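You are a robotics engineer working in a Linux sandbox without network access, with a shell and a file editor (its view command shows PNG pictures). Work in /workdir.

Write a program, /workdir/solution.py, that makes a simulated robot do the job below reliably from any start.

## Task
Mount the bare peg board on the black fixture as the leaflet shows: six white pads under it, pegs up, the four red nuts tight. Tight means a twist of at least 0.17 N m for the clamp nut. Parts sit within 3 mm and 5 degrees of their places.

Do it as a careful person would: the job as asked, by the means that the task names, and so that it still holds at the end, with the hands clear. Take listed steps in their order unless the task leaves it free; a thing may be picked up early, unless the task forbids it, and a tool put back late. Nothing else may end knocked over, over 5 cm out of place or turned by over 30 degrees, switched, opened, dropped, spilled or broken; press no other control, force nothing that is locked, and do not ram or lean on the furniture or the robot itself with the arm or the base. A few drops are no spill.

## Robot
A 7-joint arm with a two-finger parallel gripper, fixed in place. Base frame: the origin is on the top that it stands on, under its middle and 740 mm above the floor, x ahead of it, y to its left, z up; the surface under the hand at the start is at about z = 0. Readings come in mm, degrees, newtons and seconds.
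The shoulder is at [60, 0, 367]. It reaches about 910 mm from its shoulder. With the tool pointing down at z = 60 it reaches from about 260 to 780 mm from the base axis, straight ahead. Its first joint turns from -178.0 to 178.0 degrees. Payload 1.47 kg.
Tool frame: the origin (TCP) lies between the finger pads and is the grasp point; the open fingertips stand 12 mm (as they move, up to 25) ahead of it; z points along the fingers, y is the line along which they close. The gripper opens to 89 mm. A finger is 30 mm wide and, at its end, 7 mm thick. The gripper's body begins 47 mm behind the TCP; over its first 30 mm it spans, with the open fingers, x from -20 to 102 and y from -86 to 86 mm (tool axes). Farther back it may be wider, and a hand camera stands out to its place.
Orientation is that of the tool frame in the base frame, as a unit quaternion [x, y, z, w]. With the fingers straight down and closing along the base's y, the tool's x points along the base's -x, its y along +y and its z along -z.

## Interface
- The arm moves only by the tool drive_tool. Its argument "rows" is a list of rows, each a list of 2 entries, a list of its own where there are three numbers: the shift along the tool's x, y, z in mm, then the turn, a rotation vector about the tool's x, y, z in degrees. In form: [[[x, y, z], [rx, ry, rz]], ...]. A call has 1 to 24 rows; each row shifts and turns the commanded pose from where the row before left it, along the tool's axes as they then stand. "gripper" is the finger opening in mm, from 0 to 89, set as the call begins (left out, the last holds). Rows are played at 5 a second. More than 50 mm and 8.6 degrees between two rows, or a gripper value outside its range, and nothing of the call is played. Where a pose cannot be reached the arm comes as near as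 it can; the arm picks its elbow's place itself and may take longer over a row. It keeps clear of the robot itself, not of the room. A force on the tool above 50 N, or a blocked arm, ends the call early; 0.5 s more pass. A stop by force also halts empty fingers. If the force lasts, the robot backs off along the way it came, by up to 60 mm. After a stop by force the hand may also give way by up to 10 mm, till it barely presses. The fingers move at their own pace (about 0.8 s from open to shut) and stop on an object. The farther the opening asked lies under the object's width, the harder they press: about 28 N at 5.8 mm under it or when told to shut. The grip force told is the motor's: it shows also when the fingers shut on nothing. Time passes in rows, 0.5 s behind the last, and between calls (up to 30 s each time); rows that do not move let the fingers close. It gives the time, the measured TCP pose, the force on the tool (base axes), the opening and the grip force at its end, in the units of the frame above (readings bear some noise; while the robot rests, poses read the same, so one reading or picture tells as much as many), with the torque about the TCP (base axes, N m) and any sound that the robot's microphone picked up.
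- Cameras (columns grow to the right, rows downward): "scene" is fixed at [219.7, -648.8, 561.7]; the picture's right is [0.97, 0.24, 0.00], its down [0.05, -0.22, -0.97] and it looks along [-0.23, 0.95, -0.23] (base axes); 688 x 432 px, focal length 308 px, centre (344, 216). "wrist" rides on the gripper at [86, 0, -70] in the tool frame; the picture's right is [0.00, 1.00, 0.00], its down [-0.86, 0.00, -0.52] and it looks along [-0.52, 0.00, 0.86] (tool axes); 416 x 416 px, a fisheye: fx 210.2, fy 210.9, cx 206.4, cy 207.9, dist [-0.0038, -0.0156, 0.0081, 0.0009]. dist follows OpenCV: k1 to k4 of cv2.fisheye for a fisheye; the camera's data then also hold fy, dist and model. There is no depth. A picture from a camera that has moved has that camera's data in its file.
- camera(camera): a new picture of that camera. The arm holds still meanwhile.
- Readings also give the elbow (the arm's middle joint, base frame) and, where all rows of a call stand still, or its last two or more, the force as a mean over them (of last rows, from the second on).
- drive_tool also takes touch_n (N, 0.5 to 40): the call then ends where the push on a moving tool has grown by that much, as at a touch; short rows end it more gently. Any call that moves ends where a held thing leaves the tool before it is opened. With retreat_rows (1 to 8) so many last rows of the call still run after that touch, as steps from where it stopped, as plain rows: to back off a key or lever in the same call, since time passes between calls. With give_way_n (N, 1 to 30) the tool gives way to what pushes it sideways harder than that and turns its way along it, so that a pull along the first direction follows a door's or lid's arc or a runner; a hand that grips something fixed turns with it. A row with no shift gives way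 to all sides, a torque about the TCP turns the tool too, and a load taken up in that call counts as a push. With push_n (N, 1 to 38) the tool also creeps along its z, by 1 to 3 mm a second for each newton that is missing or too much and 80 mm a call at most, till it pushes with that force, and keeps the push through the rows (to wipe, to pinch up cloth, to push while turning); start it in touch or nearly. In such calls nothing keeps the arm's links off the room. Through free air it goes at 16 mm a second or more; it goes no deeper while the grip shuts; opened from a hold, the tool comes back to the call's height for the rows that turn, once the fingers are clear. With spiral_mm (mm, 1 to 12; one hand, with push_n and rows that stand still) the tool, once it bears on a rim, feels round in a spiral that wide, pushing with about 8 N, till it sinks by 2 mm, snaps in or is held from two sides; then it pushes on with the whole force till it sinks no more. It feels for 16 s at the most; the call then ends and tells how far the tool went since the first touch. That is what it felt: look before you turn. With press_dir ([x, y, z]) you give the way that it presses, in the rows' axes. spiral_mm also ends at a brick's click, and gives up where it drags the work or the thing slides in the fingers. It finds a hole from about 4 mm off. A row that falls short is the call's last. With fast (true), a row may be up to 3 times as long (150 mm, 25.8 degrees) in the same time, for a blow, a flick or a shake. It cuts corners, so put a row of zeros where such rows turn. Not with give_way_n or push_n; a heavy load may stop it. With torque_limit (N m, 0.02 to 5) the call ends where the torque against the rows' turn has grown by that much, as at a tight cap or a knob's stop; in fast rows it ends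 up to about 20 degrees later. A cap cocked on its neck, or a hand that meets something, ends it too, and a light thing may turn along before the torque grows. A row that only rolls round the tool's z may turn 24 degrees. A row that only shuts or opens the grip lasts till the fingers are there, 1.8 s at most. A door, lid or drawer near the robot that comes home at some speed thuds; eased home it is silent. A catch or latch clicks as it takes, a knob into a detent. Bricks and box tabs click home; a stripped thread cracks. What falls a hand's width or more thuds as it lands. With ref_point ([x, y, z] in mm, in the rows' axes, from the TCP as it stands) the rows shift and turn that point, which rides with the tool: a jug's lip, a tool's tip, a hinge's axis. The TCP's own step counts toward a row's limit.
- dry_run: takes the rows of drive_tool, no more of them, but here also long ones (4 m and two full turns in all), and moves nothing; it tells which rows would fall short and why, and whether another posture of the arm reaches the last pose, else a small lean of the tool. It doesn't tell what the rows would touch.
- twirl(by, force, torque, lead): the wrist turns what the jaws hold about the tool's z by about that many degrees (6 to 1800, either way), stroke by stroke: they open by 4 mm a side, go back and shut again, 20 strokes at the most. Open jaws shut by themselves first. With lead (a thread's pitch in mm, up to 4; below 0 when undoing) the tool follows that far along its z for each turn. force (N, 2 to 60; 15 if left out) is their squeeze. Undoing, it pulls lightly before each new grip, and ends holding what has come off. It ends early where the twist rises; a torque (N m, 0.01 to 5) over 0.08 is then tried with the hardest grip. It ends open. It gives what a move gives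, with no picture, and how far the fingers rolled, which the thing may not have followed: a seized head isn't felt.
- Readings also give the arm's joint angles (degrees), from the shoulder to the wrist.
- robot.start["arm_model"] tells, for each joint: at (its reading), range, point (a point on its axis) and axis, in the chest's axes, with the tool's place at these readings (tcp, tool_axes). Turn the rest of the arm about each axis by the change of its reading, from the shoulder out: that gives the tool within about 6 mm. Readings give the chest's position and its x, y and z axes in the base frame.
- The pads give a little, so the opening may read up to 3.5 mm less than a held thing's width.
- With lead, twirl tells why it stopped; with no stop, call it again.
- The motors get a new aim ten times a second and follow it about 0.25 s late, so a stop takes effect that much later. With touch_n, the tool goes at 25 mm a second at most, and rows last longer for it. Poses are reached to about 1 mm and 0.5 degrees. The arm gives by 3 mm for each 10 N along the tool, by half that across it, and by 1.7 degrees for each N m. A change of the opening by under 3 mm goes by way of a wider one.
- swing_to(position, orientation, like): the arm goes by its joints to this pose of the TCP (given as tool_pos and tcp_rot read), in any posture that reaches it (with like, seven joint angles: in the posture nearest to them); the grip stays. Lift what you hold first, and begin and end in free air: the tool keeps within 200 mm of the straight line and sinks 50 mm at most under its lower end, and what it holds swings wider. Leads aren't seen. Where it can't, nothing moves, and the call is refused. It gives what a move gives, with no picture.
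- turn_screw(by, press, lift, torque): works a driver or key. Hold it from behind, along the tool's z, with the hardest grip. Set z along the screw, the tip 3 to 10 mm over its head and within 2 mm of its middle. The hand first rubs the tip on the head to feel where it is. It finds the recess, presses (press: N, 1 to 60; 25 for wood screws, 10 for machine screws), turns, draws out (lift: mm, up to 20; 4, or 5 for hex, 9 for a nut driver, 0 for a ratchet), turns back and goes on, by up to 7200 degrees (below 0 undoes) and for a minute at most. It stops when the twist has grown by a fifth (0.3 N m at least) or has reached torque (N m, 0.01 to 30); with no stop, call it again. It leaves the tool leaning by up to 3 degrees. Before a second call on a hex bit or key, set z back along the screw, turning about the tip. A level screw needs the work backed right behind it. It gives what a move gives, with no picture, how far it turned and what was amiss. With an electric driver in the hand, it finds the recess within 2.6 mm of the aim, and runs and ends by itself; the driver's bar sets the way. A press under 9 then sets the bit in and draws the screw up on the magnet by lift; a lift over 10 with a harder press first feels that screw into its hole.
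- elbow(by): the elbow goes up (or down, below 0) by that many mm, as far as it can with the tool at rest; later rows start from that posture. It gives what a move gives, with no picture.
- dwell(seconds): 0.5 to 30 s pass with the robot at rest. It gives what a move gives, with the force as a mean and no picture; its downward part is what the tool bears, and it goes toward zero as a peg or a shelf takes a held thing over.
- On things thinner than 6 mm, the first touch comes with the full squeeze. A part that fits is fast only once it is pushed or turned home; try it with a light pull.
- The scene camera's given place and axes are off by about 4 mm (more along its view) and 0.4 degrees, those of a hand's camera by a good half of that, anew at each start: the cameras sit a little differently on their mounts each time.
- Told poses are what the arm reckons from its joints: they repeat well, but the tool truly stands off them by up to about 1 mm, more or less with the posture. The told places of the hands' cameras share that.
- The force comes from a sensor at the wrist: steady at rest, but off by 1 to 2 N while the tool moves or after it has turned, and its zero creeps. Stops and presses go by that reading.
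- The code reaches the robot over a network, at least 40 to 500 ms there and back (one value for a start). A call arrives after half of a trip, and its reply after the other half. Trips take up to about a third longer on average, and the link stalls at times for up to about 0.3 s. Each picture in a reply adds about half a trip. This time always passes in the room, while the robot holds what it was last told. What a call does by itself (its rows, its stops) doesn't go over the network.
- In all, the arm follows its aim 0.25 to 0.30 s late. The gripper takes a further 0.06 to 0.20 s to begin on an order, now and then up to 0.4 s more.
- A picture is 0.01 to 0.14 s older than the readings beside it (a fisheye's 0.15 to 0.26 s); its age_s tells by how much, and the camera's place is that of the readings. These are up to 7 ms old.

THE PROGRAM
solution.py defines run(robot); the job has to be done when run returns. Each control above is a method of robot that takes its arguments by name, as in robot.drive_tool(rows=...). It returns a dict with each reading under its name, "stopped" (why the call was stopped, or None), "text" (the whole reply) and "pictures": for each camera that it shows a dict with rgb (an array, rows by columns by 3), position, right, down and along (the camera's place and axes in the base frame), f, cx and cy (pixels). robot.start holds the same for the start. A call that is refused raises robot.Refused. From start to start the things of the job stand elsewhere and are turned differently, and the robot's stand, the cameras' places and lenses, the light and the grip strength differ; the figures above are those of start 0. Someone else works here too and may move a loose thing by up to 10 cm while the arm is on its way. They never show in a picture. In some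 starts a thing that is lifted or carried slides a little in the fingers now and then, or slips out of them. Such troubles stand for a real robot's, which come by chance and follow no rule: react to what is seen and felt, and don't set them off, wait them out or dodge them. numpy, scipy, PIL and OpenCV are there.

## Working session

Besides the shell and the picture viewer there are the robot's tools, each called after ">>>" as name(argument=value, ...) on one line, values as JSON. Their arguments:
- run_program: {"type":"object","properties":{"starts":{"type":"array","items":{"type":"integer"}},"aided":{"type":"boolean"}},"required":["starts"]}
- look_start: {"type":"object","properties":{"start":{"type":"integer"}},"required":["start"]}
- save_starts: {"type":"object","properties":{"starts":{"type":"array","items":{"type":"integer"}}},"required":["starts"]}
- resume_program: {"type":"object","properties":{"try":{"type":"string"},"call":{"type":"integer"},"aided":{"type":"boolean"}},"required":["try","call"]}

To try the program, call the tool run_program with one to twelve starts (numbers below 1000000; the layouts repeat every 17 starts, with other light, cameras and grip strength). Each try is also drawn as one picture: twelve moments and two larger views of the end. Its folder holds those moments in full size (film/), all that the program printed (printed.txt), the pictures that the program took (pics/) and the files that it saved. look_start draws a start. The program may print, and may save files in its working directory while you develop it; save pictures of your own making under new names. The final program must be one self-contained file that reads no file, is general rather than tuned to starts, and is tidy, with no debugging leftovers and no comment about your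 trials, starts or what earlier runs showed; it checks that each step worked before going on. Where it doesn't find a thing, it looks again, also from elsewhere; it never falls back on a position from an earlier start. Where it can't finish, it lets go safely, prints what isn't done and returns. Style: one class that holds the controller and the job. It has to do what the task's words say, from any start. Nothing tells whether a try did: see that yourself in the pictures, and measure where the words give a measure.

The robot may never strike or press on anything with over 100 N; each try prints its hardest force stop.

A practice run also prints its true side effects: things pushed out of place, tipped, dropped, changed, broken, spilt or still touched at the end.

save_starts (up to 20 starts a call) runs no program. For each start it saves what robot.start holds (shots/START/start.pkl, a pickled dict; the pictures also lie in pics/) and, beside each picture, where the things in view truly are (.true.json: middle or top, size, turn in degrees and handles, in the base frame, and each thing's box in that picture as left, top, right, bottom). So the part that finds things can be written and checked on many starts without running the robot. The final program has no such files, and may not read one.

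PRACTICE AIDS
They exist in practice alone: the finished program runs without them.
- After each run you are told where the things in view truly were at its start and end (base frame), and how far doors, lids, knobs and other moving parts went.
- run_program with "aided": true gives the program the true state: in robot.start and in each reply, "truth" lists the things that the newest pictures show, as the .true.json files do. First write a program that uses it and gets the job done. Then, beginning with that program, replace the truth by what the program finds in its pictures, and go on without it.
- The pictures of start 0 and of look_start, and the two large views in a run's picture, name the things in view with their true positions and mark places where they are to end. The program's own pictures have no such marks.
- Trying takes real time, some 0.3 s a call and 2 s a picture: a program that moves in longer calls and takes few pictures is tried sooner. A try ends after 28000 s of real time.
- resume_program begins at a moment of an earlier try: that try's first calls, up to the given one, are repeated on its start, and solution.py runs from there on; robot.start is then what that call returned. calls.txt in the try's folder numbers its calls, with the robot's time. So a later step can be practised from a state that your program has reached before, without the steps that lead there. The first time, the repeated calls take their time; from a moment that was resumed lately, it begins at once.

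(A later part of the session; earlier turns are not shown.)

```bash
cd /workdir; sed -n 800,1250p dev/prog.py; cat dev/log.py dev/build.sh
```

```text
        stances[:, :2] = part.foot[:2] - np.einsum("nij,nj->ni", axes, contact)[:, :2]
        stances[:, 2] = (part.foot[2] + np.where(lean, 2, kind.tip_height)
                         + tip * np.cos(lean) + 15 * np.abs(np.sin(lean)))
        hovers = backed(stances, 45)
        change = np.abs(wrap(stances[:, 3] - self.stance[3]))
        away = length(hovers[:, :3] - self.position) + change / 2 + np.abs(stances[:, 4] - self.stance[4])
        cost = (np.maximum(strain(stances), strain(hovers)) / 20 + away / 100 - 15 * (away < 12)
                + 40 * (lean != 0) + np.abs(options[:, 2]) / 2 + np.abs(options[:, 1]) * (kind is PAD))
        for failed in part.failed:
            cost += 45 * (length(wrap(stances[:, 3:] - failed[3:])) < 25)
        cost[~in_sight(hovers[:, :3] + axes @ CAMERA, part.foot + kind.hole * UP, self.fittings(), 4)] = np.inf
        usable = np.flatnonzero(np.isfinite(cost))
        found = []
        for spare in (14, 8) if len(usable) else ():
            gap = np.min([self.clearance(backed(stances[usable], back), kind.grip + spare, part)
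                          for back in (0, 15, 30, 45)], 0)
            found += [(cost[k] - 2 * min(free, 7) - spare, stances[k], kind.grip + spare)
                      for k, free in zip(usable, gap) if free > 0]
        return sorted(found, key=lambda grasp: grasp[0])[:3]

    def search(self, kind, focus):
        """Look over the table, nearest to focus first, until a part of this kind can be gripped."""
        unseen = length(self.cells - self.plate.centre) < 500
        floors = {0, self.floor_at(self.plate.centre), BLOCK[2]}
        for _ in range(24):
            room = unseen & (self.clutter[1] > 0) & (distance(self.cells + 70 * UP, self.fittings()) > 0)
            gain = cv2.blur(np.float32(room), (35, 35)) * room * np.exp(-length(self.cells - focus) / 200)
            if room.sum() < 200:
                break
            target = self.cells[peak(gain)]
            unseen &= length(self.cells - target) > 50
            if self.stand_before(target + self.floor_at(target) * UP, (230, 280, 190)):
                view = self.look(floors)
                near = cv2.erode(np.uint8(view.seen), np.ones((11, 11))) & (length(self.cells - view.eye) < 330)
                unseen &= (near == 0) | self.shadows(view.eye, [self.block])
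                if any(self.grasps(part) for part in self.loose if part.kind is kind):
                    return
        raise RuntimeError(f"no {kind.name} is to be found within reach")

    def pick(self, kind):
        """Grip a loose part after a last look at it from just above; tell whether it is held."""
        plans = [(*grasp, part) for part in self.loose if part.kind is kind for grasp in self.grasps(part)]
        if not plans:
            self.search(kind, self.position * [1, 1, 0])
            return False
        _, stance, opening, part = min(plans, key=lambda plan: plan[0])
        part.failed.append(stance)
        if not self.travel(backed(stance, 45), opening, onward=stance):
            return False
        view = self.look({0, part.foot[2]})
        seen = [other for other in self.loose if other.view is view and near(other.foot, part.foot)]
        if not seen or seen[0].kind is not kind:
            if len(part.failed) > 1:
                self.forget(part)
            return False
        part = seen[0]
        part.failed.pop()
        for _, stance, opening in self.grasps(part)[:1]:
            hover = backed(stance, 45)
            if length(hover[:3] - self.position) < 15 and length(wrap(stance[3:] - self.stance[3:])) < 25:
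                part.failed.append(stance)
                self.follow([hover], 10, gripper=opening)
                self.settle(hover)
                return self.close_on(part, stance, opening)
        return False

    def close_on(self, part, stance, opening):
        """Go down round a part and shut the fingers; tell whether they hold it by its flanks."""
        kind = part.kind
        if self.follow([stance], 3, touch_n=5):
            self.grip(0)
            if abs(self.width - kind.grip) < 1.5:
                foot = (part.foot - self.position) @ self.axes * [1, 0, 1]
                balls = foot + (circle(8) * (kind.radius - 6) + 7 * UP) @ self.axes
                self.held = Record(kind=kind, grip=kind.grip, foot=foot, upright=abs(stance[4]) < 1,
                                   balls=np.c_[balls, np.full(len(balls), 7.5)])
                self.forget(part)
                return True
        self.release(opening)
        return False

    def held_offset(self):
        """How far the held part's bore is from where it was gripped, in the tool frame; None if it does not show."""
        expected = self.position + self.axes @ (self.held.foot - self.held.kind.hole * UP)
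        centre, contrast = dark_hole(self.snap(), expected, self.axes, 7)
        return (centre - expected) @ self.axes if contrast > 0.25 and self.held else None

    def set_aside(self):
        """Put the held part down on a free spot where it is easy to grip; tell whether that worked."""
        kind, spots = self.held.kind, self.cells[::5, ::5].reshape(-1, 3)
        room = np.minimum(self.charted(self.clutter[0], spots), distance(spots + 10 * UP, self.solids()))
        reach = length(spots[:, :2] - SHOULDER[:2])
        good = (room > 40) & (reach > 300) & (reach < 640)
        spots, room = spots[good], room[good]
        for spot in spots[np.argsort(length(spots - self.position) - 6 * np.minimum(room, 75))[:40:2]]:
            for twist in (wrap(self.stance[3] - azimuth(self.stance)), 0, 60, -60):
                stance = np.r_[spot, azimuth(spot) + twist, self.stance[4:]]
                stance[:3] -= axes_of(stance) @ self.held.foot
                above = shifted(stance, 18 * UP)
                if self.clearance(np.array([stance, above]), kind.grip + 14).min() > 6 and strain(stance) < 140:
                    if self.travel(above, onward=stance):
                        self.lower(stance[2] - 4, 3)
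                        self.release(kind.grip + 14)
                        self.look()
                        return True
                    if not self.held:
                        return False
        return False

    def fetch(self, kind):
        """End with a part of this kind held upright."""
        for _ in range(16):
            if self.held and self.held.upright:
                return
            if self.held and not self.set_aside() and self.held:
                raise RuntimeError(f"there is no room to regrip a {kind.name}")
            self.pick(kind)
        raise RuntimeError(f"no {kind.name} could be gripped")

    def stance_on(self, point, headings, width, twist):
        """The upright stance at a point whose heading, of these, leaves most room and is nearest to twist."""
        stances = np.array([[*point, heading, 0, 0] for heading in headings])
        held, self.held = self.held, None
        room = np.minimum(self.clearance(stances, width), 1)
        self.held = held
        cost = np.abs(wrap(stances[:, 3] - azimuth(point) - twist)) + strain(stances) / 100 - 50 * room
        return stances[cost.argmin()]

    def thread_on(self, kind, place, seat, headings, twist):
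        """Fetch a part and slide it over a pin or stud until its foot is at the height seat."""
        top = PIN_TOP if place in PINS else STUD_TOP
        for _ in range(6):
            self.fetch(kind)
            drop = self.held.foot[2]
            stance = self.stance_on(self.at(place, seat + drop), headings, kind.grip + 12, twist)
            above = shifted(stance, (top - seat + 10) * UP)
            offset = self.held_offset() if self.travel(above, onward=stance) else None
            if offset is not None and length(offset) < 2.5:
                self.settle(shifted(above, -6 * UP - axes_of(above) @ (self.held.foot + offset) * [1, 1, 0]))
                self.lower(stance[2] - 3, 6)
                if self.held and self.position[2] > top + drop - 1.3:
                    self.read(self.robot.drive_tool(rows=[STILL] * 3, push_n=8, spiral_mm=4))
                if self.held and stance[2] + 1 < self.position[2] < top + drop - 1.3:
                    self.lower(stance[2] - 3, 12)
                if self.held and abs(self.position[2] - stance[2]) < 2:
                    return
                self.follow([np.r_[self.position[:2], above[2], self.stance[3:]]], 6)
            if self.held:
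                self.held.upright = False
            else:
                self.release(kind.grip + 14)
                self.search(kind, self.position * [1, 1, 0]) if not self.loose else None
        raise RuntimeError(f"a {kind.name} does not go on")

    # The steps of the leaflet

    def overview(self, span=200):
        if not self.stand_before(self.plate.centre, (span, span + 40), 0):
            raise RuntimeError("there is no way to look at the fixture")
        return self.look({0, self.floor_at(self.plate.centre)})

    def pad_error(self, view, place):
        """How far the pad at a place is turned from the leaflet's position; None if there is no pad."""
        centre = self.at(place, PLATE[2] + 10)
        top, around = (np.median(sample(view.grey, project(view, centre + circle(24) * r))) for r in (13.5, 23))
        return wrap(hexagon(view, centre)[0] - self.plate.yaw, 60) if top > 1.6 * around else None

    def mount_pads(self):
        headings = self.plate.yaw + np.arange(30, 390, 60)
        for places in (PINS, STUDS):
            for _ in range(4):
                for place in places:
                    if place not in self.pads:
                        self.thread_on(PAD, place, PLATE[2], headings, 0)
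                        self.pads.append(place)
                        self.release(PAD.grip + 12)
                view = self.overview()
                errors = {place: self.pad_error(view, place) for place in self.pads}
                self.pads = [place for place, error in errors.items() if error is not None]
                askew = [place for place in self.pads if abs(errors[place]) > 3]
                if len(self.pads) == len(errors) and not askew:
                    break
                for place in askew:
                    self.square_pad(place, headings)
            else:
                raise RuntimeError("the pads do not sit as the leaflet shows")

    def square_pad(self, place, headings):
        """Turn a mounted pad into line by shutting the fingers on its flats."""
        point = self.at(place, PLATE[2] + PAD.tip_height + fingertip(PAD.grip))
        stance = self.stance_on(point, headings, PAD.grip + 12, 0)
        if self.travel(backed(stance, 40), PAD.grip + 12, onward=stance):
            self.settle(backed(stance, 40))
            if self.follow([stance], 3, touch_n=5):
                self.grip(0)
            self.release(PAD.grip + 12)

    def locate_board(self, view, guess, reach):
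        """Measure the board's pose, searching ever wider round a guess; tell whether it shows."""
        searches = [((0,), (0,), range(-6, 7, 2)), ((0,), (0,), range(-90, 90, 3)),
                    ((0, -20, -40), (0, -8, 8), range(-30, 31, 4))]
        for lifts, tilts, turns in searches[1:] if reach > 20 else searches[:1]:
            matches = [match_board(view, guess.centre + lift * UP, guess.axes @ turn((roll, pitch, 0)) @ spin(yaw), reach)
                       for lift, roll, pitch, yaw in product(lifts, tilts, tilts, turns)]
            matches.sort(key=lambda match: -match[0])
            board = max((fit_board(view, *match[1:]) for match in matches[:len(matches) // 40 + 1]),
                        key=lambda fit: fit.score)
            if board.score > 0.42:
                self.board = board
                return True
        return False

    def view_board(self, guess):
        """Look for the board near a guess from several sides; return the view that shows it, if any."""
        for span, twist in ((190, 0), (230, 60), (230, -60)):
            if self.stand_before(guess.centre, (span, span + 40, span + 80), twist):
                view = self.snap()
                if self.locate_board(view, guess, 120):
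                    return view
        return None

    def recheck_board(self):
        view = self.view_board(self.board)
        if view is None:
            raise RuntimeError("the board is not to be seen")
        return view

    def board_seat(self, view):
        """The board's pose on the pads, judged by the plate's outline in the same view where that shows."""
        plate = self.fit_plate([view], (4, 3), False)
        if plate is None or length(plate.centre - self.plate.centre) > 3 or abs(plate.yaw - self.plate.yaw) > 1.2:
            plate = self.plate
        yaw = yaw_of(self.board.axes)
        return Record(centre=np.r_[plate.centre[:2], FACE_SEATED], axes=spin(yaw + wrap(plate.yaw - yaw, 180)))

    def board_sits(self, view):
        seat = self.board_seat(view)
        corners = grid(0, np.eye(3), (84, 56), 56).reshape(-1, 3)
        errors = self.board.centre - seat.centre + corners @ (self.board.axes - seat.axes).T
        return length(errors[:, :2]).max() < 3 and np.abs(errors[:, 2]).max() < 2.5

    @staticmethod
    def board_grasp(board, side):
        """The stance that dips a corner of each leaning finger into two holes of an outer row."""
        frame = board.axes @ spin(side)
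        axes = frame @ axes_of(np.array([0, 0, 0, 0, 25.0, 0]))
        corner = board.centre + frame @ [-5.7 - (56 if side % 180 else 84), 0, -2.5]
        return stance_of(corner - axes @ [-15, 0, fingertip(BOARD_GRIP)], axes)

    def grip_board(self, seat):
        """Take the board by the side from which the arm can best carry it; tell whether it is held."""
        def effort(side):
            ends = [shifted(self.board_grasp(board, side), 12 * UP) for board in (self.board, seat)]
            way = between(*ends, 20)
            return strain(way).max() + 40 * (side % 180 > 0) + 1000 * (self.clearance(way, 44).min() < 1)

        for side in sorted(range(0, 360, 90), key=effort)[:2]:
            stance = self.board_grasp(self.board, side)
            onward = between(shifted(stance, 12 * UP), self.board_grasp(seat, side), 60)
            if effort(side) < 1000 and self.travel(shifted(stance, 30 * UP), 44, onward=onward):
                break
        else:
            raise RuntimeError("the board is out of reach")
        before = self.board.centre
        if not self.locate_board(self.snap(), self.board, 12) or length(self.board.centre - before) > 8:
            return False
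        stance, normal = self.board_grasp(self.board, side), self.board.axes[:, 2]
        self.follow([shifted(stance, 5 * normal)], 10)
        self.settle(shifted(stance, 5 * normal))
        self.follow([shifted(stance, -9 * normal)], 0.62, touch_n=1)
        if (stance[:3] - self.position) @ normal > 1.5:
            self.grip(0)
            if abs(self.width - BOARD_GRIP) < 2.5:
                points = grid(self.board.centre - 2 * UP, self.board.axes, (108, 81), 27).reshape(-1, 3)
                balls = np.c_[(points - self.position) @ self.axes, np.full(len(points), 3)]
                self.held = Record(kind=None, grip=self.width, balls=balls)
                return True
        self.drop_board()
        return False

    def drop_board(self):
        self.held = None
        self.grip(44)
        self.follow([shifted(self.stance, 30 * UP)], 5)

    def carry_board(self, goal, pace, **options):
        """Move the held board to a pose, keeping track of where it is; tell whether it arrived."""
        offset, relative = (self.board.centre - self.position) @ self.axes, self.axes.T @ self.board.axes
        axes = goal.axes @ relative.T
        stance = stance_of(goal.centre - axes @ offset, axes)
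        arrived = self.follow([stance], pace, **options)
        if arrived and not options:
            self.settle(stance)
        self.board = Record(centre=self.position + self.axes @ offset, axes=self.axes @ relative)
        return arrived and self.held is not None

    def set_board(self, seat):
        """Lift the held board, carry it over the studs, line it up by sight and lower it on to the pads."""
        def over(board, height):
            return Record(centre=np.r_[board.centre[:2], height], axes=spin(yaw_of(board.axes)))

        near = length(self.board.centre[:2] - seat.centre[:2]) < 6
        height = self.board.centre[2] + 6 if near else FACE_ON_BLOCK + 14
        if not (self.carry_board(over(self.board, height), 2) and self.carry_board(over(seat, height), 12)):
            return
        for height in (min(height, STUD_TOP + 10), FACE_SEATED + 9):
            view = self.snap()
            if not (self.held and self.locate_board(view, self.board, 9)):
                return
            seat = self.board_seat(view)
            if not (self.carry_board(over(seat, self.board.centre[2]), 3)
                    and self.carry_board(over(seat, height), 1.5, touch_n=3)):
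                return
        self.carry_board(over(seat, FACE_SEATED - 4), 0.7, touch_n=3)

    def mount_board(self):
        self.recheck_board()
        self.traces.append(self.fittings()[-1])
        for _ in range(6):
            yaw = yaw_of(self.board.axes)
            seat = Record(centre=self.at((0, 0), FACE_SEATED), axes=spin(yaw + wrap(self.plate.yaw - yaw, 180)))
            if self.grip_board(seat):
                self.set_board(seat)
                if self.held:
                    self.lower(self.position[2] - 60, 2, 1)
                self.drop_board()
            if self.board_sits(self.recheck_board()):
                return
        raise RuntimeError("the board does not seat on the pads")

    def tighten(self):
        """Run the held nut down its stud until the twist stops it; tell whether it is tight and down."""
        start = self.position[2]
        self.held = None
        for _ in range(4):
            stopped = self.read(self.robot.twirl(by=1200, force=15, torque=NUT_TORQUE, lead=THREAD_PITCH))
            if stopped:
                return "rose to the torque" in stopped and start - self.position[2] > 4
        return False

    def mount_nuts(self):
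        for place in STUDS:
            self.thread_on(NUT, place, THREAD_START, np.arange(0, 360, 10), 40)
            self.nuts.append(place)
            tight = self.tighten()
            self.release(NUT.grip + 14)
            if not tight:
                raise RuntimeError("a nut does not come tight")

    def check_result(self):
        view = self.recheck_board()
        if not self.board_sits(view):
            raise RuntimeError("the board has left its seat")
        for place in STUDS:
            top = self.at(place, FACE_SEATED + NUT.height) + circle(16) * 8
            if np.median(sample(view.red, project(view, top))) < 0.45:
                raise RuntimeError("a nut is missing")


def run(robot):
    PegBoardJob(robot).run()


# ---- development log (not part of the final program) ----
import pickle, time as _time, traceback
np.set_printoptions(precision=1, suppress=True, linewidth=220)
_LOG = []
class _Proxy:
    def __init__(s, r): s.r = r; s.start = r.start; s.Refused = r.Refused; s.n = 0; s.truth = r.start.get('truth'); _LOG.append(('start', None, r.start))
    def __getattr__(s, name):
        def call(**k):
            s.n += 1
            try: o = getattr(s.r, name)(**k)
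            except s.r.Refused as x:
                print(f'    #{s.n} {name} REFUSED {x}'); _LOG.append((name, k, 'refused')); raise
            _LOG.append((name, k, o)); s.truth = o.get('truth') or s.truth
            opt = {a: b for a, b in k.items() if a not in ('rows', 'position', 'orientation', 'like')}
            if name == 'dry_run':
                if 'would fall short' in o: print(f'    #{s.n} dry_run short', str(o['would fall short'])[:200])
            elif name == 'camera': print(f'    #{s.n} camera')
            elif o['stopped'] or name != 'drive_tool' or len(k['rows']) > 1:
                print(f"    #{s.n} {name[:5]} {len(k.get('rows', []))} {opt or ''} t={o['time']} p={o['tool_pos']} w={o['width']} g={o['grip_force']} F={o['ft_force']} j={np.round(o['joint angles']).astype(int).tolist()} {str(o['stopped'] or '')[:(400 if name == 'twirl' else 90)]} {o.get('fingers rolled', '')} {o.get('sound', '')}")
            return o
        return call
def _short(v):
    if isinstance(v, Record):
        if hasattr(v, 'picture'): return 'view'
        if hasattr(v, 'name'): return v.name
        if hasattr(v, 'foot'): return f'{v.kind.name}@{v.foot}'
        if hasattr(v, 'yaw'): return f'plate {v.centre} {v.yaw:.2f} mount {v.mount[:3]} {np.round(v.mount[3:]*10)}'
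        if hasattr(v, 'axes'): return f'board {v.centre} {Rotation.from_matrix(v.axes).as_euler("ZYX", degrees=True)} {getattr(v, "score", 0):.2f}'
    if isinstance(v, list): return f'[{len(v)}]'
    if isinstance(v, np.ndarray) and v.size > 6: return '[..]'
    if isinstance(v, float): return f'{v:.1f}'
    return str(v)
def _trace(name, after=None):
    f = getattr(PegBoardJob, name)
    def g(self, *a, **k):
        if name not in ('pad_error', 'fit_plate', 'held_offset', 'locate_board', 'board_sits', 'look', 'review'): print(f'>{name}', *map(_short, a))
        r = f(self, *a, **k)
        if r is not None or after or name in ('held_offset', 'pad_error', 'fit_plate'): print(f'<{name}', _short(r), after(self) if after else '')
        return r
    setattr(PegBoardJob, name, g)
def _loose(j): return ' '.join(f'{p.kind.name[0]}({p.foot[0]:.0f},{p.foot[1]:.0f}{"," + str(int(p.foot[2])) if p.foot[2] else ""})' for p in j.loose)
for _n in ('fit_plate', 'search', 'close_on', 'held_offset', 'set_aside', 'thread_on', 'pad_error', 'square_pad', 'board_sits', 'grip_board', 'set_board', 'tighten', 'unwind', 'pick', 'leave', 'recheck_board'):
    if hasattr(PegBoardJob, _n): _trace(_n)
_trace('locate_board', lambda j: _short(j.board)); _trace('look', _loose); _trace('review', _loose)
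_travel = PegBoardJob.travel
def _tr(self, goal, *a, **k):
    r = _travel(self, goal, *a, **k)
    if not r: print('  travel FAILED', goal)
    return r
PegBoardJob.travel = _tr
def run(robot):
    t = _time.time()
    try: PegBoardJob(_Proxy(robot)).run()
    except Exception: print('CRASH', traceback.format_exc())
    print('real seconds', round(_time.time() - t))
    pickle.dump(_LOG, open('log.pkl', 'wb'))
#!/bin/sh
cd /workdir && cat dev/prog.py dev/log.py > solution.py && python -c "import solution" && echo built
```

```bash
cd /workdir; ls runs; ls runs/014_start15; wc runs/014_start15/printed.txt; cut -c1-190 runs/014_start15/printed.txt | sed -n 1,190p
```

```text
002_start1
003_start15
004_start3
005_start3
006_start3
007_start3
008_start3
009_start3
010_start3
011_start16
013_start0
013_start13
013_start14
013_start2
013_start4
013_start5
013_start6
013_start7
013_start8
013_start9
014_start15
calls.txt
film
film.png
log.pkl
pics
printed.txt
solution.py
  448  5816 36584 runs/014_start15/printed.txt
    #1 drive 2  t=1.9 p=[455.4, 277.7, 345.1] w=88.8 g=0.0 F=[0.3, 0.3, -0.1] j=[24, 2, 11, 112, 0, 66, -145]   
    #2 swing 0  t=5.6 p=[420.6, 199.1, 344.8] w=88.8 g=0.0 F=[-1.2, -0.1, -0.5] j=[27, -19, 1, 136, 1, 53, -1]   
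    #3 drive 5 {'gripper': 89} t=7.3 p=[420.7, 199.0, 344.9] w=88.8 g=0.0 F=[-1.1, 0.1, -0.2] j=[27, -19, 1, 136, 1, 53, -1]   
    #5 camera
<fit_plate plate [514.  242.9  12. ] 0.26 mount [ 0.  0. -0.] [0. 0. 0.] 
    #7 drive 19 {'gripper': 89} t=13.2 p=[575.1, 203.6, 345.7] w=88.8 g=0.0 F=[-0.6, 0.0, -0.4] j=[24, 21, -7, 86, 11, 80, -133]   
    #9 camera
    #11 drive 24 {'gripper': 89} t=19.8 p=[534.7, 280.6, 345.0] w=88.8 g=0.1 F=[-1.3, -0.6, 0.3] j=[52, 11, -20, 104, -5, 60, 51]   
    #12 drive 12 {'gripper': 89} t=22.9 p=[516.1, 315.4, 344.4] w=88.8 g=0.0 F=[-0.4, -0.2, 0.3] j=[58, 23, -25, 86, 2, 79, 125]   
    #14 camera
<fit_plate plate [511.3 239.8  12. ] -0.43 mount [ 2.7  3.3 -5.7] [-4. -4.  5.] 
<review None 
    #16 drive 7 {'gripper': 89} t=26.5 p=[562.2, 260.1, 142.0] w=88.8 g=0.0 F=[-0.5, -0.3, 0.1] j=[51, 39, -25, 97, 9, 53, 123]   
    #18 camera
    #20 drive 13 {'gripper': 89} t=31.0 p=[375.1, 300.4, 101.4] w=88.8 g=0.1 F=[-1.0, -0.5, 0.1] j=[61, 19, -15, 138, -14, 21, 84]   
    #22 camera
    #24 drive 9 {'gripper': 89} t=34.6 p=[517.5, 236.2, 115.3] w=88.8 g=0.1 F=[-0.8, -0.7, -0.1] j=[19, 25, 8, 128, -8, 18, 6]   
    #26 camera
    #28 drive 5 {'gripper': 89} t=37.5 p=[395.0, 154.6, 91.2] w=88.8 g=0.0 F=[-1.1, -0.1, 0.2] j=[18, 12, 4, 157, -10, 1, 7]   
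    #30 camera
    #32 drive 10 {'gripper': 89} t=41.5 p=[568.2, 117.6, 101.6] w=88.8 g=0.0 F=[-0.7, -0.1, 0.4] j=[-21, 34, 32, 120, -17, 29, -60]   
    #34 camera
    #36 drive 12 {'gripper': 89} t=45.8 p=[515.3, 205.6, 141.0] w=88.8 g=0.1 F=[0.0, -0.3, -0.3] j=[-24, 37, 50, 114, -26, 50, -112]   
    #38 camera
<fit_plate plate [510.9 239.7  12. ] 0.05 mount [1.5 2.4 0.4] [-2. -2. -0.] 
<review None 
    #40 drive 21 {'gripper': 89} t=52.3 p=[690.3, 217.0, 152.8] w=88.8 g=0.2 F=[-1.0, -0.4, 0.2] j=[10, 44, 11, 87, -12, 41, 7]   
    #42 camera
<locate_board True board [785.9 239.4  46.7] [-0.   0.2 -0. ] 0.74
<review None p(380,70) p(275,392) n(578,361) p(480,101) p(365,278) n(423,135) n(555,116) n(281,207)
>thread_on pad (28, 0) 12 [ 30.1  90.1 150.1 210.1 270.1 330.1] 0
>pick pad
    #44 drive 8 {'gripper': 45.0} t=58.8 p=[480.6, 100.7, 71.9] w=45.1 g=0.1 F=[-1.0, 0.0, 0.5] j=[7, 24, 6, 136, -7, 20, 24]   
    #46 camera
<look view p(380,70) p(275,392) n(578,361) p(365,278) n(423,135) n(281,207) p(480,100) n(555,116)
    #47 drive 2 {'gripper': 45.0} t=61.3 p=[480.6, 100.7, 71.9] w=45.1 g=0.0 F=[-0.7, 0.0, 0.3] j=[7, 24, 6, 136, -7, 20, 24]   
    #48 drive 2  t=62.4 p=[479.2, 100.1, 70.8] w=45.1 g=0.0 F=[-1.2, -0.4, 0.2] j=[7, 24, 6, 136, -7, 20, 24]   
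    #49 drive 2  t=63.5 p=[480.3, 101.1, 72.1] w=45.1 g=0.0 F=[-0.8, 0.1, 0.2] j=[7, 24, 6, 136, -7, 20, 24]   
    #50 drive 2  t=64.5 p=[479.4, 100.0, 71.9] w=45.1 g=0.0 F=[-0.8, -0.2, 0.3] j=[7, 24, 6, 136, -7, 20, 24]   
>close_on pad@[479.9 100.4   0. ] [479.9 100.4  26.7 354.4   0.    0. ] 45.0
    #51 drive 17 {'touch_n': 5} t=68.6 p=[479.6, 100.0, 26.2] w=45.1 g=0.1 F=[-0.1, 0.1, 0.3] j=[8, 32, 4, 134, -8, 14, 25]   
    #52 drive 5 {'gripper': 0} t=70.6 p=[479.7, 100.0, 26.4] w=30.7 g=27.9 F=[0.0, 0.0, 0.3] j=[8, 32, 4, 134, -8, 14, 25]   
<close_on True 
<pick True 
    #54 drive 10  t=73.4 p=[538.9, 239.9, 60.7] w=30.7 g=28.5 F=[0.1, 0.2, 0.1] j=[13, 39, 14, 112, -17, 31, 8]   
    #56 camera
<held_offset [0.3 1.2 0. ] 
    #57 drive 2  t=75.5 p=[538.3, 240.7, 53.8] w=30.7 g=27.9 F=[-0.1, 0.0, 0.1] j=[13, 40, 13, 111, -17, 30, 8]   
    #58 drive 2  t=76.6 p=[538.4, 240.6, 53.6] w=30.7 g=28.3 F=[0.2, 0.1, 0.1] j=[13, 40, 14, 111, -17, 30, 8]   
    #59 drive 2  t=77.7 p=[538.4, 240.6, 53.7] w=30.7 g=27.8 F=[0.1, 0.0, 0.0] j=[13, 40, 14, 111, -17, 30, 8]   
    #60 drive 15 {'touch_n': 6} t=81.5 p=[538.5, 240.4, 38.7] w=30.7 g=28.0 F=[-0.1, -0.1, 0.2] j=[14, 42, 12, 111, -18, 28, 9] stopped in row 15: the force on the tool changed by as much as
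    #61 drive 5 {'gripper': 43.0} t=83.5 p=[538.5, 240.4, 38.6] w=43.2 g=0.2 F=[0.0, -0.2, 0.0] j=[14, 42, 12, 111, -18, 28, 9]   
    #62 drive 4  t=85.0 p=[538.5, 240.8, 73.2] w=43.2 g=0.0 F=[0.0, 0.1, -0.3] j=[13, 37, 14, 112, -16, 32, 8]   
>thread_on pad (-28, 0) 12 [ 30.1  90.1 150.1 210.1 270.1 330.1] 0
>pick pad
    #64 drive 7 {'gripper': 45.0} t=87.8 p=[380.0, 69.6, 72.3] w=44.8 g=0.0 F=[0.2, 0.0, -0.4] j=[-3, 13, 12, 157, -13, 10, 3]   
    #66 camera
<look view p(275,392) n(578,361) p(365,278) n(281,207) n(555,116) p(380,70) n(423,134)
    #67 drive 2 {'gripper': 45.0} t=90.3 p=[380.3, 70.0, 72.1] w=44.8 g=0.1 F=[0.0, 0.1, -0.1] j=[-1, 13, 11, 157, -14, 11, 4]   
>close_on pad@[380.5  69.7   0. ] [380.5  69.7  26.7  18.6   0.    0. ] 45.0
    #68 drive 17 {'touch_n': 5} t=94.4 p=[379.7, 70.1, 26.9] w=44.8 g=0.0 F=[-0.2, -0.1, -0.2] j=[6, 24, 2, 154, -19, 2, 9]   
    #69 drive 5 {'gripper': 0} t=96.5 p=[379.7, 70.1, 27.0] w=30.7 g=28.2 F=[-0.1, 0.0, -0.1] j=[6, 24, 2, 154, -19, 2, 9]   
<close_on True 
<pick True 
    #71 drive 14  t=100.1 p=[483.0, 239.4, 59.9] w=30.7 g=28.4 F=[0.0, 0.1, -0.2] j=[15, 33, 14, 124, -18, 25, 12]   
    #73 camera
<held_offset [ 0.3  0.8 -0. ] 
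    #74 drive 2  t=102.3 p=[481.9, 239.3, 54.2] w=30.7 g=27.8 F=[0.0, 0.0, -0.4] j=[15, 34, 13, 124, -18, 25, 12]   
    #75 drive 2  t=103.3 p=[481.7, 240.2, 54.3] w=30.7 g=28.0 F=[0.0, -0.2, 0.0] j=[15, 34, 13, 124, -18, 24, 12]   
    #76 drive 2  t=104.4 p=[481.5, 239.5, 54.1] w=30.7 g=28.0 F=[0.1, -0.2, -0.1] j=[15, 34, 13, 124, -18, 25, 12]   
    #77 drive 14 {'touch_n': 6} t=108.0 p=[482.3, 240.1, 38.8] w=30.7 g=27.9 F=[-0.3, -0.3, 0.6] j=[16, 36, 12, 123, -19, 23, 13] stopped in row 14: the force on the tool changed by as much 
    #78 drive 5 {'gripper': 43.0} t=109.8 p=[482.4, 240.1, 38.8] w=43.2 g=0.0 F=[0.0, 0.1, 0.0] j=[16, 36, 12, 123, -19, 23, 13]   
    #79 drive 4  t=111.3 p=[481.6, 240.1, 73.3] w=43.2 g=0.1 F=[-0.1, 0.1, 0.0] j=[14, 31, 14, 124, -17, 27, 11]   
    #81 drive 3 {'gripper': 89} t=112.7 p=[447.7, 205.1, 128.9] w=88.8 g=0.0 F=[-0.4, 0.1, -0.2] j=[8, 13, 17, 144, -14, 14, 10]   
    #83 camera
<look view p(275,392) n(578,361) p(365,278) n(281,207) n(555,116) n(423,134) p(483,240,12) p(539,240,12)
<pad_error 0.6 
<pad_error 0.2 
>thread_on pad (84, 56) 12 [ 30.1  90.1 150.1 210.1 270.1 330.1] 0
>pick pad
    #85 drive 5 {'gripper': 45.0} t=116.7 p=[365.2, 278.5, 70.8] w=44.5 g=0.0 F=[-0.1, -0.1, 0.0] j=[28, 22, 12, 140, -15, 19, 46]   
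    #87 camera
<look view p(275,392) n(578,361) n(281,207) n(555,116) p(483,240,12) p(539,240,12) p(284,260) p(365,278) n(423,134)
    #88 drive 2 {'gripper': 45.0} t=119.3 p=[365.2, 278.6, 72.2] w=44.5 g=0.0 F=[0.0, -0.2, -0.2] j=[28, 22, 13, 140, -14, 18, 46]   
>close_on pad@[365.4 278.5   0. ] [365.4 278.5  26.7   6.3   0.    0. ] 45.0
    #89 drive 17 {'touch_n': 5} t=123.4 p=[364.8, 278.7, 26.9] w=44.5 g=0.1 F=[-0.3, 0.3, 0.3] j=[33, 31, 7, 138, -18, 12, 50]   
    #90 drive 5 {'gripper': 0} t=125.5 p=[364.8, 278.7, 27.0] w=30.7 g=28.1 F=[-0.5, 0.2, 0.5] j=[33, 30, 7, 138, -18, 12, 50]   
<close_on True 
<pick True 
    #92 drive 13  t=128.9 p=[595.8, 295.2, 74.8] w=30.7 g=28.3 F=[-0.2, 0.6, 0.4] j=[17, 48, 15, 91, -16, 43, 8]   
    #94 camera
<held_offset [-0.3  0.5 -0. ] 
    #95 drive 2  t=131.0 p=[595.0, 296.5, 69.6] w=30.7 g=28.0 F=[-0.4, 0.2, 0.2] j=[17, 49, 14, 91, -16, 42, 9]   
    #96 drive 2  t=132.1 p=[593.5, 295.5, 69.8] w=30.7 g=28.8 F=[-0.2, 0.5, 0.1] j=[17, 49, 15, 91, -16, 42, 8]   
    #97 drive 2  t=133.2 p=[594.8, 296.8, 69.7] w=30.7 g=27.5 F=[0.1, 0.2, 0.4] j=[17, 49, 14, 90, -16, 43, 9]   
    #98 drive 24 {'touch_n': 6} t=137.1 p=[594.7, 296.7, 53.9] w=30.7 g=28.2 F=[-0.7, -0.1, 0.4] j=[18, 51, 14, 90, -17, 41, 9] stopped in row 16: the force on the tool changed by as much as
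    #99 drive 14 {'touch_n': 12} t=138.9 p=[595.0, 296.3, 53.1] w=30.7 g=27.6 F=[-0.3, -0.4, 0.0] j=[18, 51, 14, 90, -17, 41, 9] stopped in row 6: the force on the tool changed by as much as
    #100 drive 5  t=140.5 p=[594.9, 296.9, 76.8] w=30.7 g=27.9 F=[0.1, -0.1, -0.1] j=[17, 48, 14, 91, -16, 43, 9]   
>set_aside
    #102 drive 12  t=143.7 p=[674.0, 82.8, 44.4] w=30.7 g=28.7 F=[-0.1, 0.2, -0.3] j=[1, 53, 8, 87, -10, 41, 5]   
    #103 drive 17 {'touch_n': 3} t=147.3 p=[674.3, 82.7, 27.3] w=30.7 g=28.0 F=[0.1, 0.0, 0.4] j=[1, 55, 8, 86, -10, 40, 5] stopped in row 15: the force on the tool changed by as much as was
    #104 drive 5 {'gripper': 45.0} t=149.4 p=[674.3, 82.6, 27.3] w=45.1 g=0.0 F=[0.1, -0.2, 0.3] j=[1, 55, 8, 86, -10, 40, 5]   
    #105 drive 4  t=150.9 p=[674.1, 83.0, 62.3] w=45.1 g=0.0 F=[0.0, -0.1, -0.1] j=[1, 51, 8, 88, -10, 42, 5]   
    #107 camera
<look view p(275,392) n(578,361) n(281,207) n(555,116) p(483,240,12) p(539,240,12) p(284,260) n(423,134) p(675,82)
<set_aside True 
>pick pad
    #109 drive 2 {'gripper': 45.0} t=154.2 p=[674.5, 81.8, 71.7] w=45.1 g=0.1 F=[0.2, -0.1, 0.0] j=[1, 50, 9, 88, -10, 43, 4]   
    #111 camera
<look view p(275,392) n(578,361) n(281,207) n(555,116) p(483,240,12) p(539,240,12) p(284,260) n(423,134) p(675,82)
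    #112 drive 2 {'gripper': 45.0} t=156.8 p=[674.9, 83.0, 71.8] w=45.1 g=0.1 F=[0.1, 0.0, 0.0] j=[1, 50, 8, 88, -10, 43, 5]   
    #113 drive 2  t=157.8 p=[673.5, 82.1, 71.4] w=45.1 g=0.0 F=[0.2, -0.3, 0.1] j=[0, 49, 9, 89, -10, 42, 4]   
    #114 drive 2  t=158.9 p=[675.2, 82.7, 71.8] w=45.1 g=0.0 F=[-0.3, -0.1, 0.2] j=[1, 50, 9, 88, -10, 44, 4]   
    #115 drive 2  t=159.9 p=[674.1, 82.2, 72.1] w=45.1 g=0.1 F=[-0.1, 0.0, -0.1] j=[1, 50, 9, 88, -10, 43, 4]   
>close_on pad@[674.6  82.4   0. ] [674.6  82.4  26.7   8.9   0.    0. ] 45.0
    #116 drive 17 {'touch_n': 5} t=164.0 p=[674.2, 82.0, 27.2] w=45.1 g=0.1 F=[0.2, 0.0, 0.5] j=[1, 55, 8, 87, -10, 38, 5]   
    #117 drive 5 {'gripper': 0} t=166.1 p=[674.5, 82.1, 27.7] w=30.7 g=28.2 F=[0.0, 0.0, 0.4] j=[1, 55, 8, 87, -10, 38, 5]   
<close_on True 
<pick True 
    #119 drive 12  t=169.4 p=[594.5, 296.2, 75.3] w=30.7 g=27.6 F=[0.1, 0.3, -0.2] j=[18, 48, 13, 91, -15, 42, 8]   
    #121 camera
<held_offset [-1.  1.  0.] 
    #122 drive 2  t=171.6 p=[595.5, 296.8, 70.9] w=30.7 g=27.7 F=[0.0, -0.2, -0.1] j=[18, 49, 13, 91, -15, 42, 8]   
    #123 drive 2  t=172.6 p=[595.0, 296.6, 69.5] w=30.7 g=27.9 F=[-0.2, 0.0, 0.0] j=[18, 49, 13, 91, -15, 42, 8]   
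    #124 drive 2  t=173.7 p=[595.2, 297.7, 70.7] w=30.7 g=28.1 F=[0.1, -0.1, 0.1] j=[18, 49, 13, 90, -15, 42, 8]   
    #125 drive 24 {'touch_n': 6} t=175.8 p=[595.9, 297.4, 65.3] w=30.7 g=28.0 F=[-0.1, -0.5, 0.0] j=[18, 50, 13, 90, -15, 42, 8] stopped in row 7: the force on the tool changed by as much as
    #126 drive 3 {'push_n': 8, 'spiral_mm': 4} t=184.5 p=[595.7, 295.7, 39.5] w=30.7 g=28.1 F=[-0.8, -0.2, 1.5] j=[18, 53, 12, 90, -15, 39, 8] stopped in row 3: it sank and bears again, or i
    #127 drive 5 {'gripper': 43.0} t=186.4 p=[595.8, 295.8, 39.5] w=43.2 g=0.0 F=[-0.4, 0.0, 0.3] j=[18, 53, 12, 90, -15, 38, 8]   
    #128 drive 4  t=187.8 p=[595.5, 294.8, 74.4] w=43.2 g=0.0 F=[-0.3, 0.0, 0.2] j=[18, 48, 13, 92, -14, 41, 7]   
>thread_on pad (-84, -56) 12 [ 30.1  90.1 150.1 210.1 270.1 330.1] 0
>pick pad
    #130 drive 9 {'gripper': 45.0} t=191.2 p=[284.5, 260.5, 72.5] w=45.1 g=0.1 F=[-0.5, 0.1, 0.0] j=[31, 15, 14, 154, -18, 13, 31]   
    #132 camera
<look view n(578,361) n(281,207) n(555,116) p(483,240,12) p(539,240,12) n(423,134) p(285,260) p(276,393)
    #133 drive 2 {'gripper': 45.0} t=193.7 p=[284.5, 259.8, 71.2] w=45.1 g=0.1 F=[-0.1, 0.2, -0.1] j=[31, 15, 14, 154, -18, 12, 32]   
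>close_on pad@[284.6 260.1   0. ] [284.6 260.1  26.7  30.4   0.    0. ] 45.0
    #134 drive 16 {'touch_n': 5} t=197.6 p=[284.8, 260.2, 26.3] w=45.1 g=0.0 F=[-0.1, -0.2, 0.2] j=[39, 25, 4, 151, -24, 4, 37]   
    #135 drive 5 {'gripper': 0} t=199.6 p=[284.8, 260.2, 26.3] w=30.7 g=27.9 F=[0.1, -0.1, 0.1] j=[39, 25, 4, 151, -24, 4, 37]   
<close_on True 
<pick True 
    #137 drive 10  t=202.4 p=[427.2, 183.1, 75.0] w=30.7 g=27.9 F=[-0.1, -0.1, -0.2] j=[10, 22, 14, 140, -15, 19, 7]   
    #139 camera
<held_offset [-0.5  0.5  0. ] 
    #140 drive 2  t=204.6 p=[427.2, 184.7, 69.0] w=30.7 g=28.3 F=[0.2, 0.0, 0.3] j=[12, 23, 13, 140, -16, 18, 9]   
    #141 drive 2  t=205.6 p=[427.1, 184.7, 69.0] w=30.7 g=28.2 F=[0.1, 0.0, 0.2] j=[12, 23, 13, 140, -16, 18, 9]   
    #142 drive 2  t=206.7 p=[427.8, 183.9, 69.1] w=30.7 g=28.2 F=[-0.3, 0.0, 0.2] j=[12, 23, 13, 140, -16, 19, 8]   
    #143 drive 24 {'touch_n': 6} t=210.2 p=[428.0, 184.0, 53.0] w=30.7 g=28.0 F=[0.1, -0.4, 0.5] j=[13, 26, 11, 139, -18, 17, 10] stopped in row 13: the force on the tool changed by as much 
    #144 drive 14 {'touch_n': 12} t=211.9 p=[428.0, 184.2, 52.6] w=30.7 g=27.8 F=[-0.4, 0.3, 0.0] j=[13, 26, 11, 139, -18, 17, 10] stopped in row 5: the force on the tool changed by as much 
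    #145 drive 5  t=213.6 p=[427.4, 183.4, 75.2] w=30.7 g=27.9 F=[0.1, -0.1, -0.1] j=[11, 22, 13, 140, -15, 20, 8]   
>set_aside
    #147 drive 8  t=216.0 p=[474.3, 63.3, 43.8] w=30.7 g=28.1 F=[0.0, 0.5, 0.1] j=[0, 28, 7, 137, -12, 16, 5]   
    #148 drive 17 {'touch_n': 3} t=219.8 p=[474.3, 63.8, 26.4] w=30.7 g=27.5 F=[-0.3, -0.3, 0.2] j=[1, 31, 5, 136, -12, 13, 6] stopped in row 16: the force on the tool changed by as much as 
    #149 drive 5 {'gripper': 45.0} t=221.8 p=[474.3, 63.8, 26.4] w=45.1 g=0.1 F=[-0.4, -0.2, -0.1] j=[1, 31, 5, 136, -12, 13, 6]   
    #150 drive 4  t=223.3 p=[475.1, 63.8, 61.3] w=45.1 g=0.0 F=[-0.1, -0.2, 0.1] j=[-1, 25, 8, 138, -10, 18, 4]   
    #152 camera
<look view n(578,361) n(281,207) p(483,240,12) p(539,240,12) n(423,134) p(276,393) p(474,63) n(555,116)
<set_aside True 
>pick pad
    #154 drive 2 {'gripper': 45.0} t=226.5 p=[474.3, 62.7, 71.8] w=45.1 g=0.0 F=[0.1, -0.2, 0.1] j=[-1, 23, 8, 139, -10, 19, 4]   
    #156 camera
<look view n(578,361) n(281,207) p(483,240,12) p(539,240,12) n(423,134) p(276,393) p(474,63) n(555,116)
    #157 drive 2 {'gripper': 45.0} t=229.0 p=[473.1, 63.7, 71.7] w=45.1 g=0.0 F=[-0.4, -0.3, -0.1] j=[-1, 22, 9, 139, -10, 19, 4]   
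    #158 drive 2  t=230.1 p=[474.4, 63.4, 71.6] w=45.1 g=0.1 F=[-0.1, -0.2, 0.0] j=[-1, 23, 8, 139, -10, 19, 4]   
    #159 drive 2  t=231.1 p=[473.4, 63.8, 71.8] w=45.1 g=0.1 F=[-0.2, -0.3, 0.1] j=[-1, 23, 8, 139, -10, 19, 5]   
    #160 drive 2  t=232.2 p=[473.8, 63.5, 71.9] w=45.1 g=0.0 F=[-0.1, -0.2, 0.1] j=[-2, 23, 9, 139, -9, 20, 3]   
>close_on pad@[473.7  63.4   0. ] [473.7  63.4  26.7  11.9   0.    0. ] 45.0
    #161 drive 17 {'touch_n': 5} t=236.2 p=[473.9, 63.8, 26.9] w=45.1 g=0.0 F=[0.1, -0.1, 0.0] j=[1, 31, 5, 137, -12, 13, 6]   
    #162 drive 5 {'gripper': 0} t=238.3 p=[474.1, 63.8, 27.0] w=30.7 g=27.4 F=[-0.1, 0.1, 0.1] j=[2, 31, 5, 137, -12, 12, 6]   
<close_on True 
<pick True 
    #164 drive 9  t=240.9 p=[426.5, 183.5, 75.9] w=30.7 g=28.1 F=[-0.1, -0.2, -0.1] j=[11, 21, 13, 140, -14, 20, 7]   
    #166 camera
<held_offset [ 0.8  1.3 -0. ] 
    #167 drive 2  t=243.1 p=[426.3, 184.1, 69.7] w=30.7 g=28.0 F=[-0.1, -0.2, -0.2] j=[12, 22, 12, 141, -15, 18, 7]   
    #168 drive 2  t=244.1 p=[425.9, 185.0, 69.8] w=30.7 g=27.8 F=[-0.1, 0.0, -0.2] j=[13, 22, 12, 140, -15, 18, 8]   
    #169 drive 2  t=245.2 p=[426.1, 184.9, 69.8] w=30.7 g=27.8 F=[-0.1, -0.1, 0.0] j=[12, 22, 12, 140, -15, 19, 8]   
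    #170 drive 24 {'touch_n': 6} t=248.5 p=[426.5, 184.4, 54.1] w=30.7 g=28.0 F=[0.2, 0.0, 0.4] j=[13, 25, 11, 139, -16, 16, 9] stopped in row 13: the force on the tool changed by as much as
    #171 drive 14 {'touch_n': 12} t=250.2 p=[426.8, 184.6, 54.1] w=30.7 g=27.5 F=[-0.2, -0.1, 0.7] j=[13, 26, 11, 139, -16, 17, 9] stopped in row 5: the force on the tool changed by as much 
    #172 drive 5  t=251.8 p=[426.5, 184.9, 75.5] w=30.7 g=28.3 F=[0.1, 0.0, -0.6] j=[12, 21, 13, 140, -14, 20, 7]   
>set_aside
    #174 drive 8  t=254.3 p=[475.2, 63.0, 44.9] w=30.7 g=28.5 F=[-0.5, 0.0, -0.2] j=[1, 28, 6, 138, -10, 15, 4]   
    #175 drive 17 {'touch_n': 3} t=257.9 p=[474.9, 63.3, 27.4] w=30.7 g=28.4 F=[-0.1, -0.2, 0.7] j=[2, 31, 5, 137, -11, 13, 5] stopped in row 15: the force on the tool changed by as much as 
    #176 drive 5 {'gripper': 45.0} t=259.9 p=[474.9, 63.3, 27.4] w=45.1 g=0.1 F=[0.2, 0.0, 0.1] j=[2, 31, 5, 137, -11, 13, 5]   
    #177 drive 4  t=261.4 p=[474.4, 62.9, 62.6] w=45.1 g=0.1 F=[0.2, -0.4, 0.3] j=[0, 24, 7, 138, -9, 18, 4]   
    #179 camera
<look view n(578,361) n(281,207) p(483,240,12) p(539,240,12) n(423,134) p(276,393) p(475,63) n(555,116)
<set_aside True 
>pick pad
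    #181 drive 2 {'gripper': 45.0} t=264.5 p=[475.8, 63.2, 71.6] w=45.1 g=0.0 F=[-0.1, 0.2, -0.1] j=[0, 23, 8, 138, -9, 19, 3]   
    #183 camera
```

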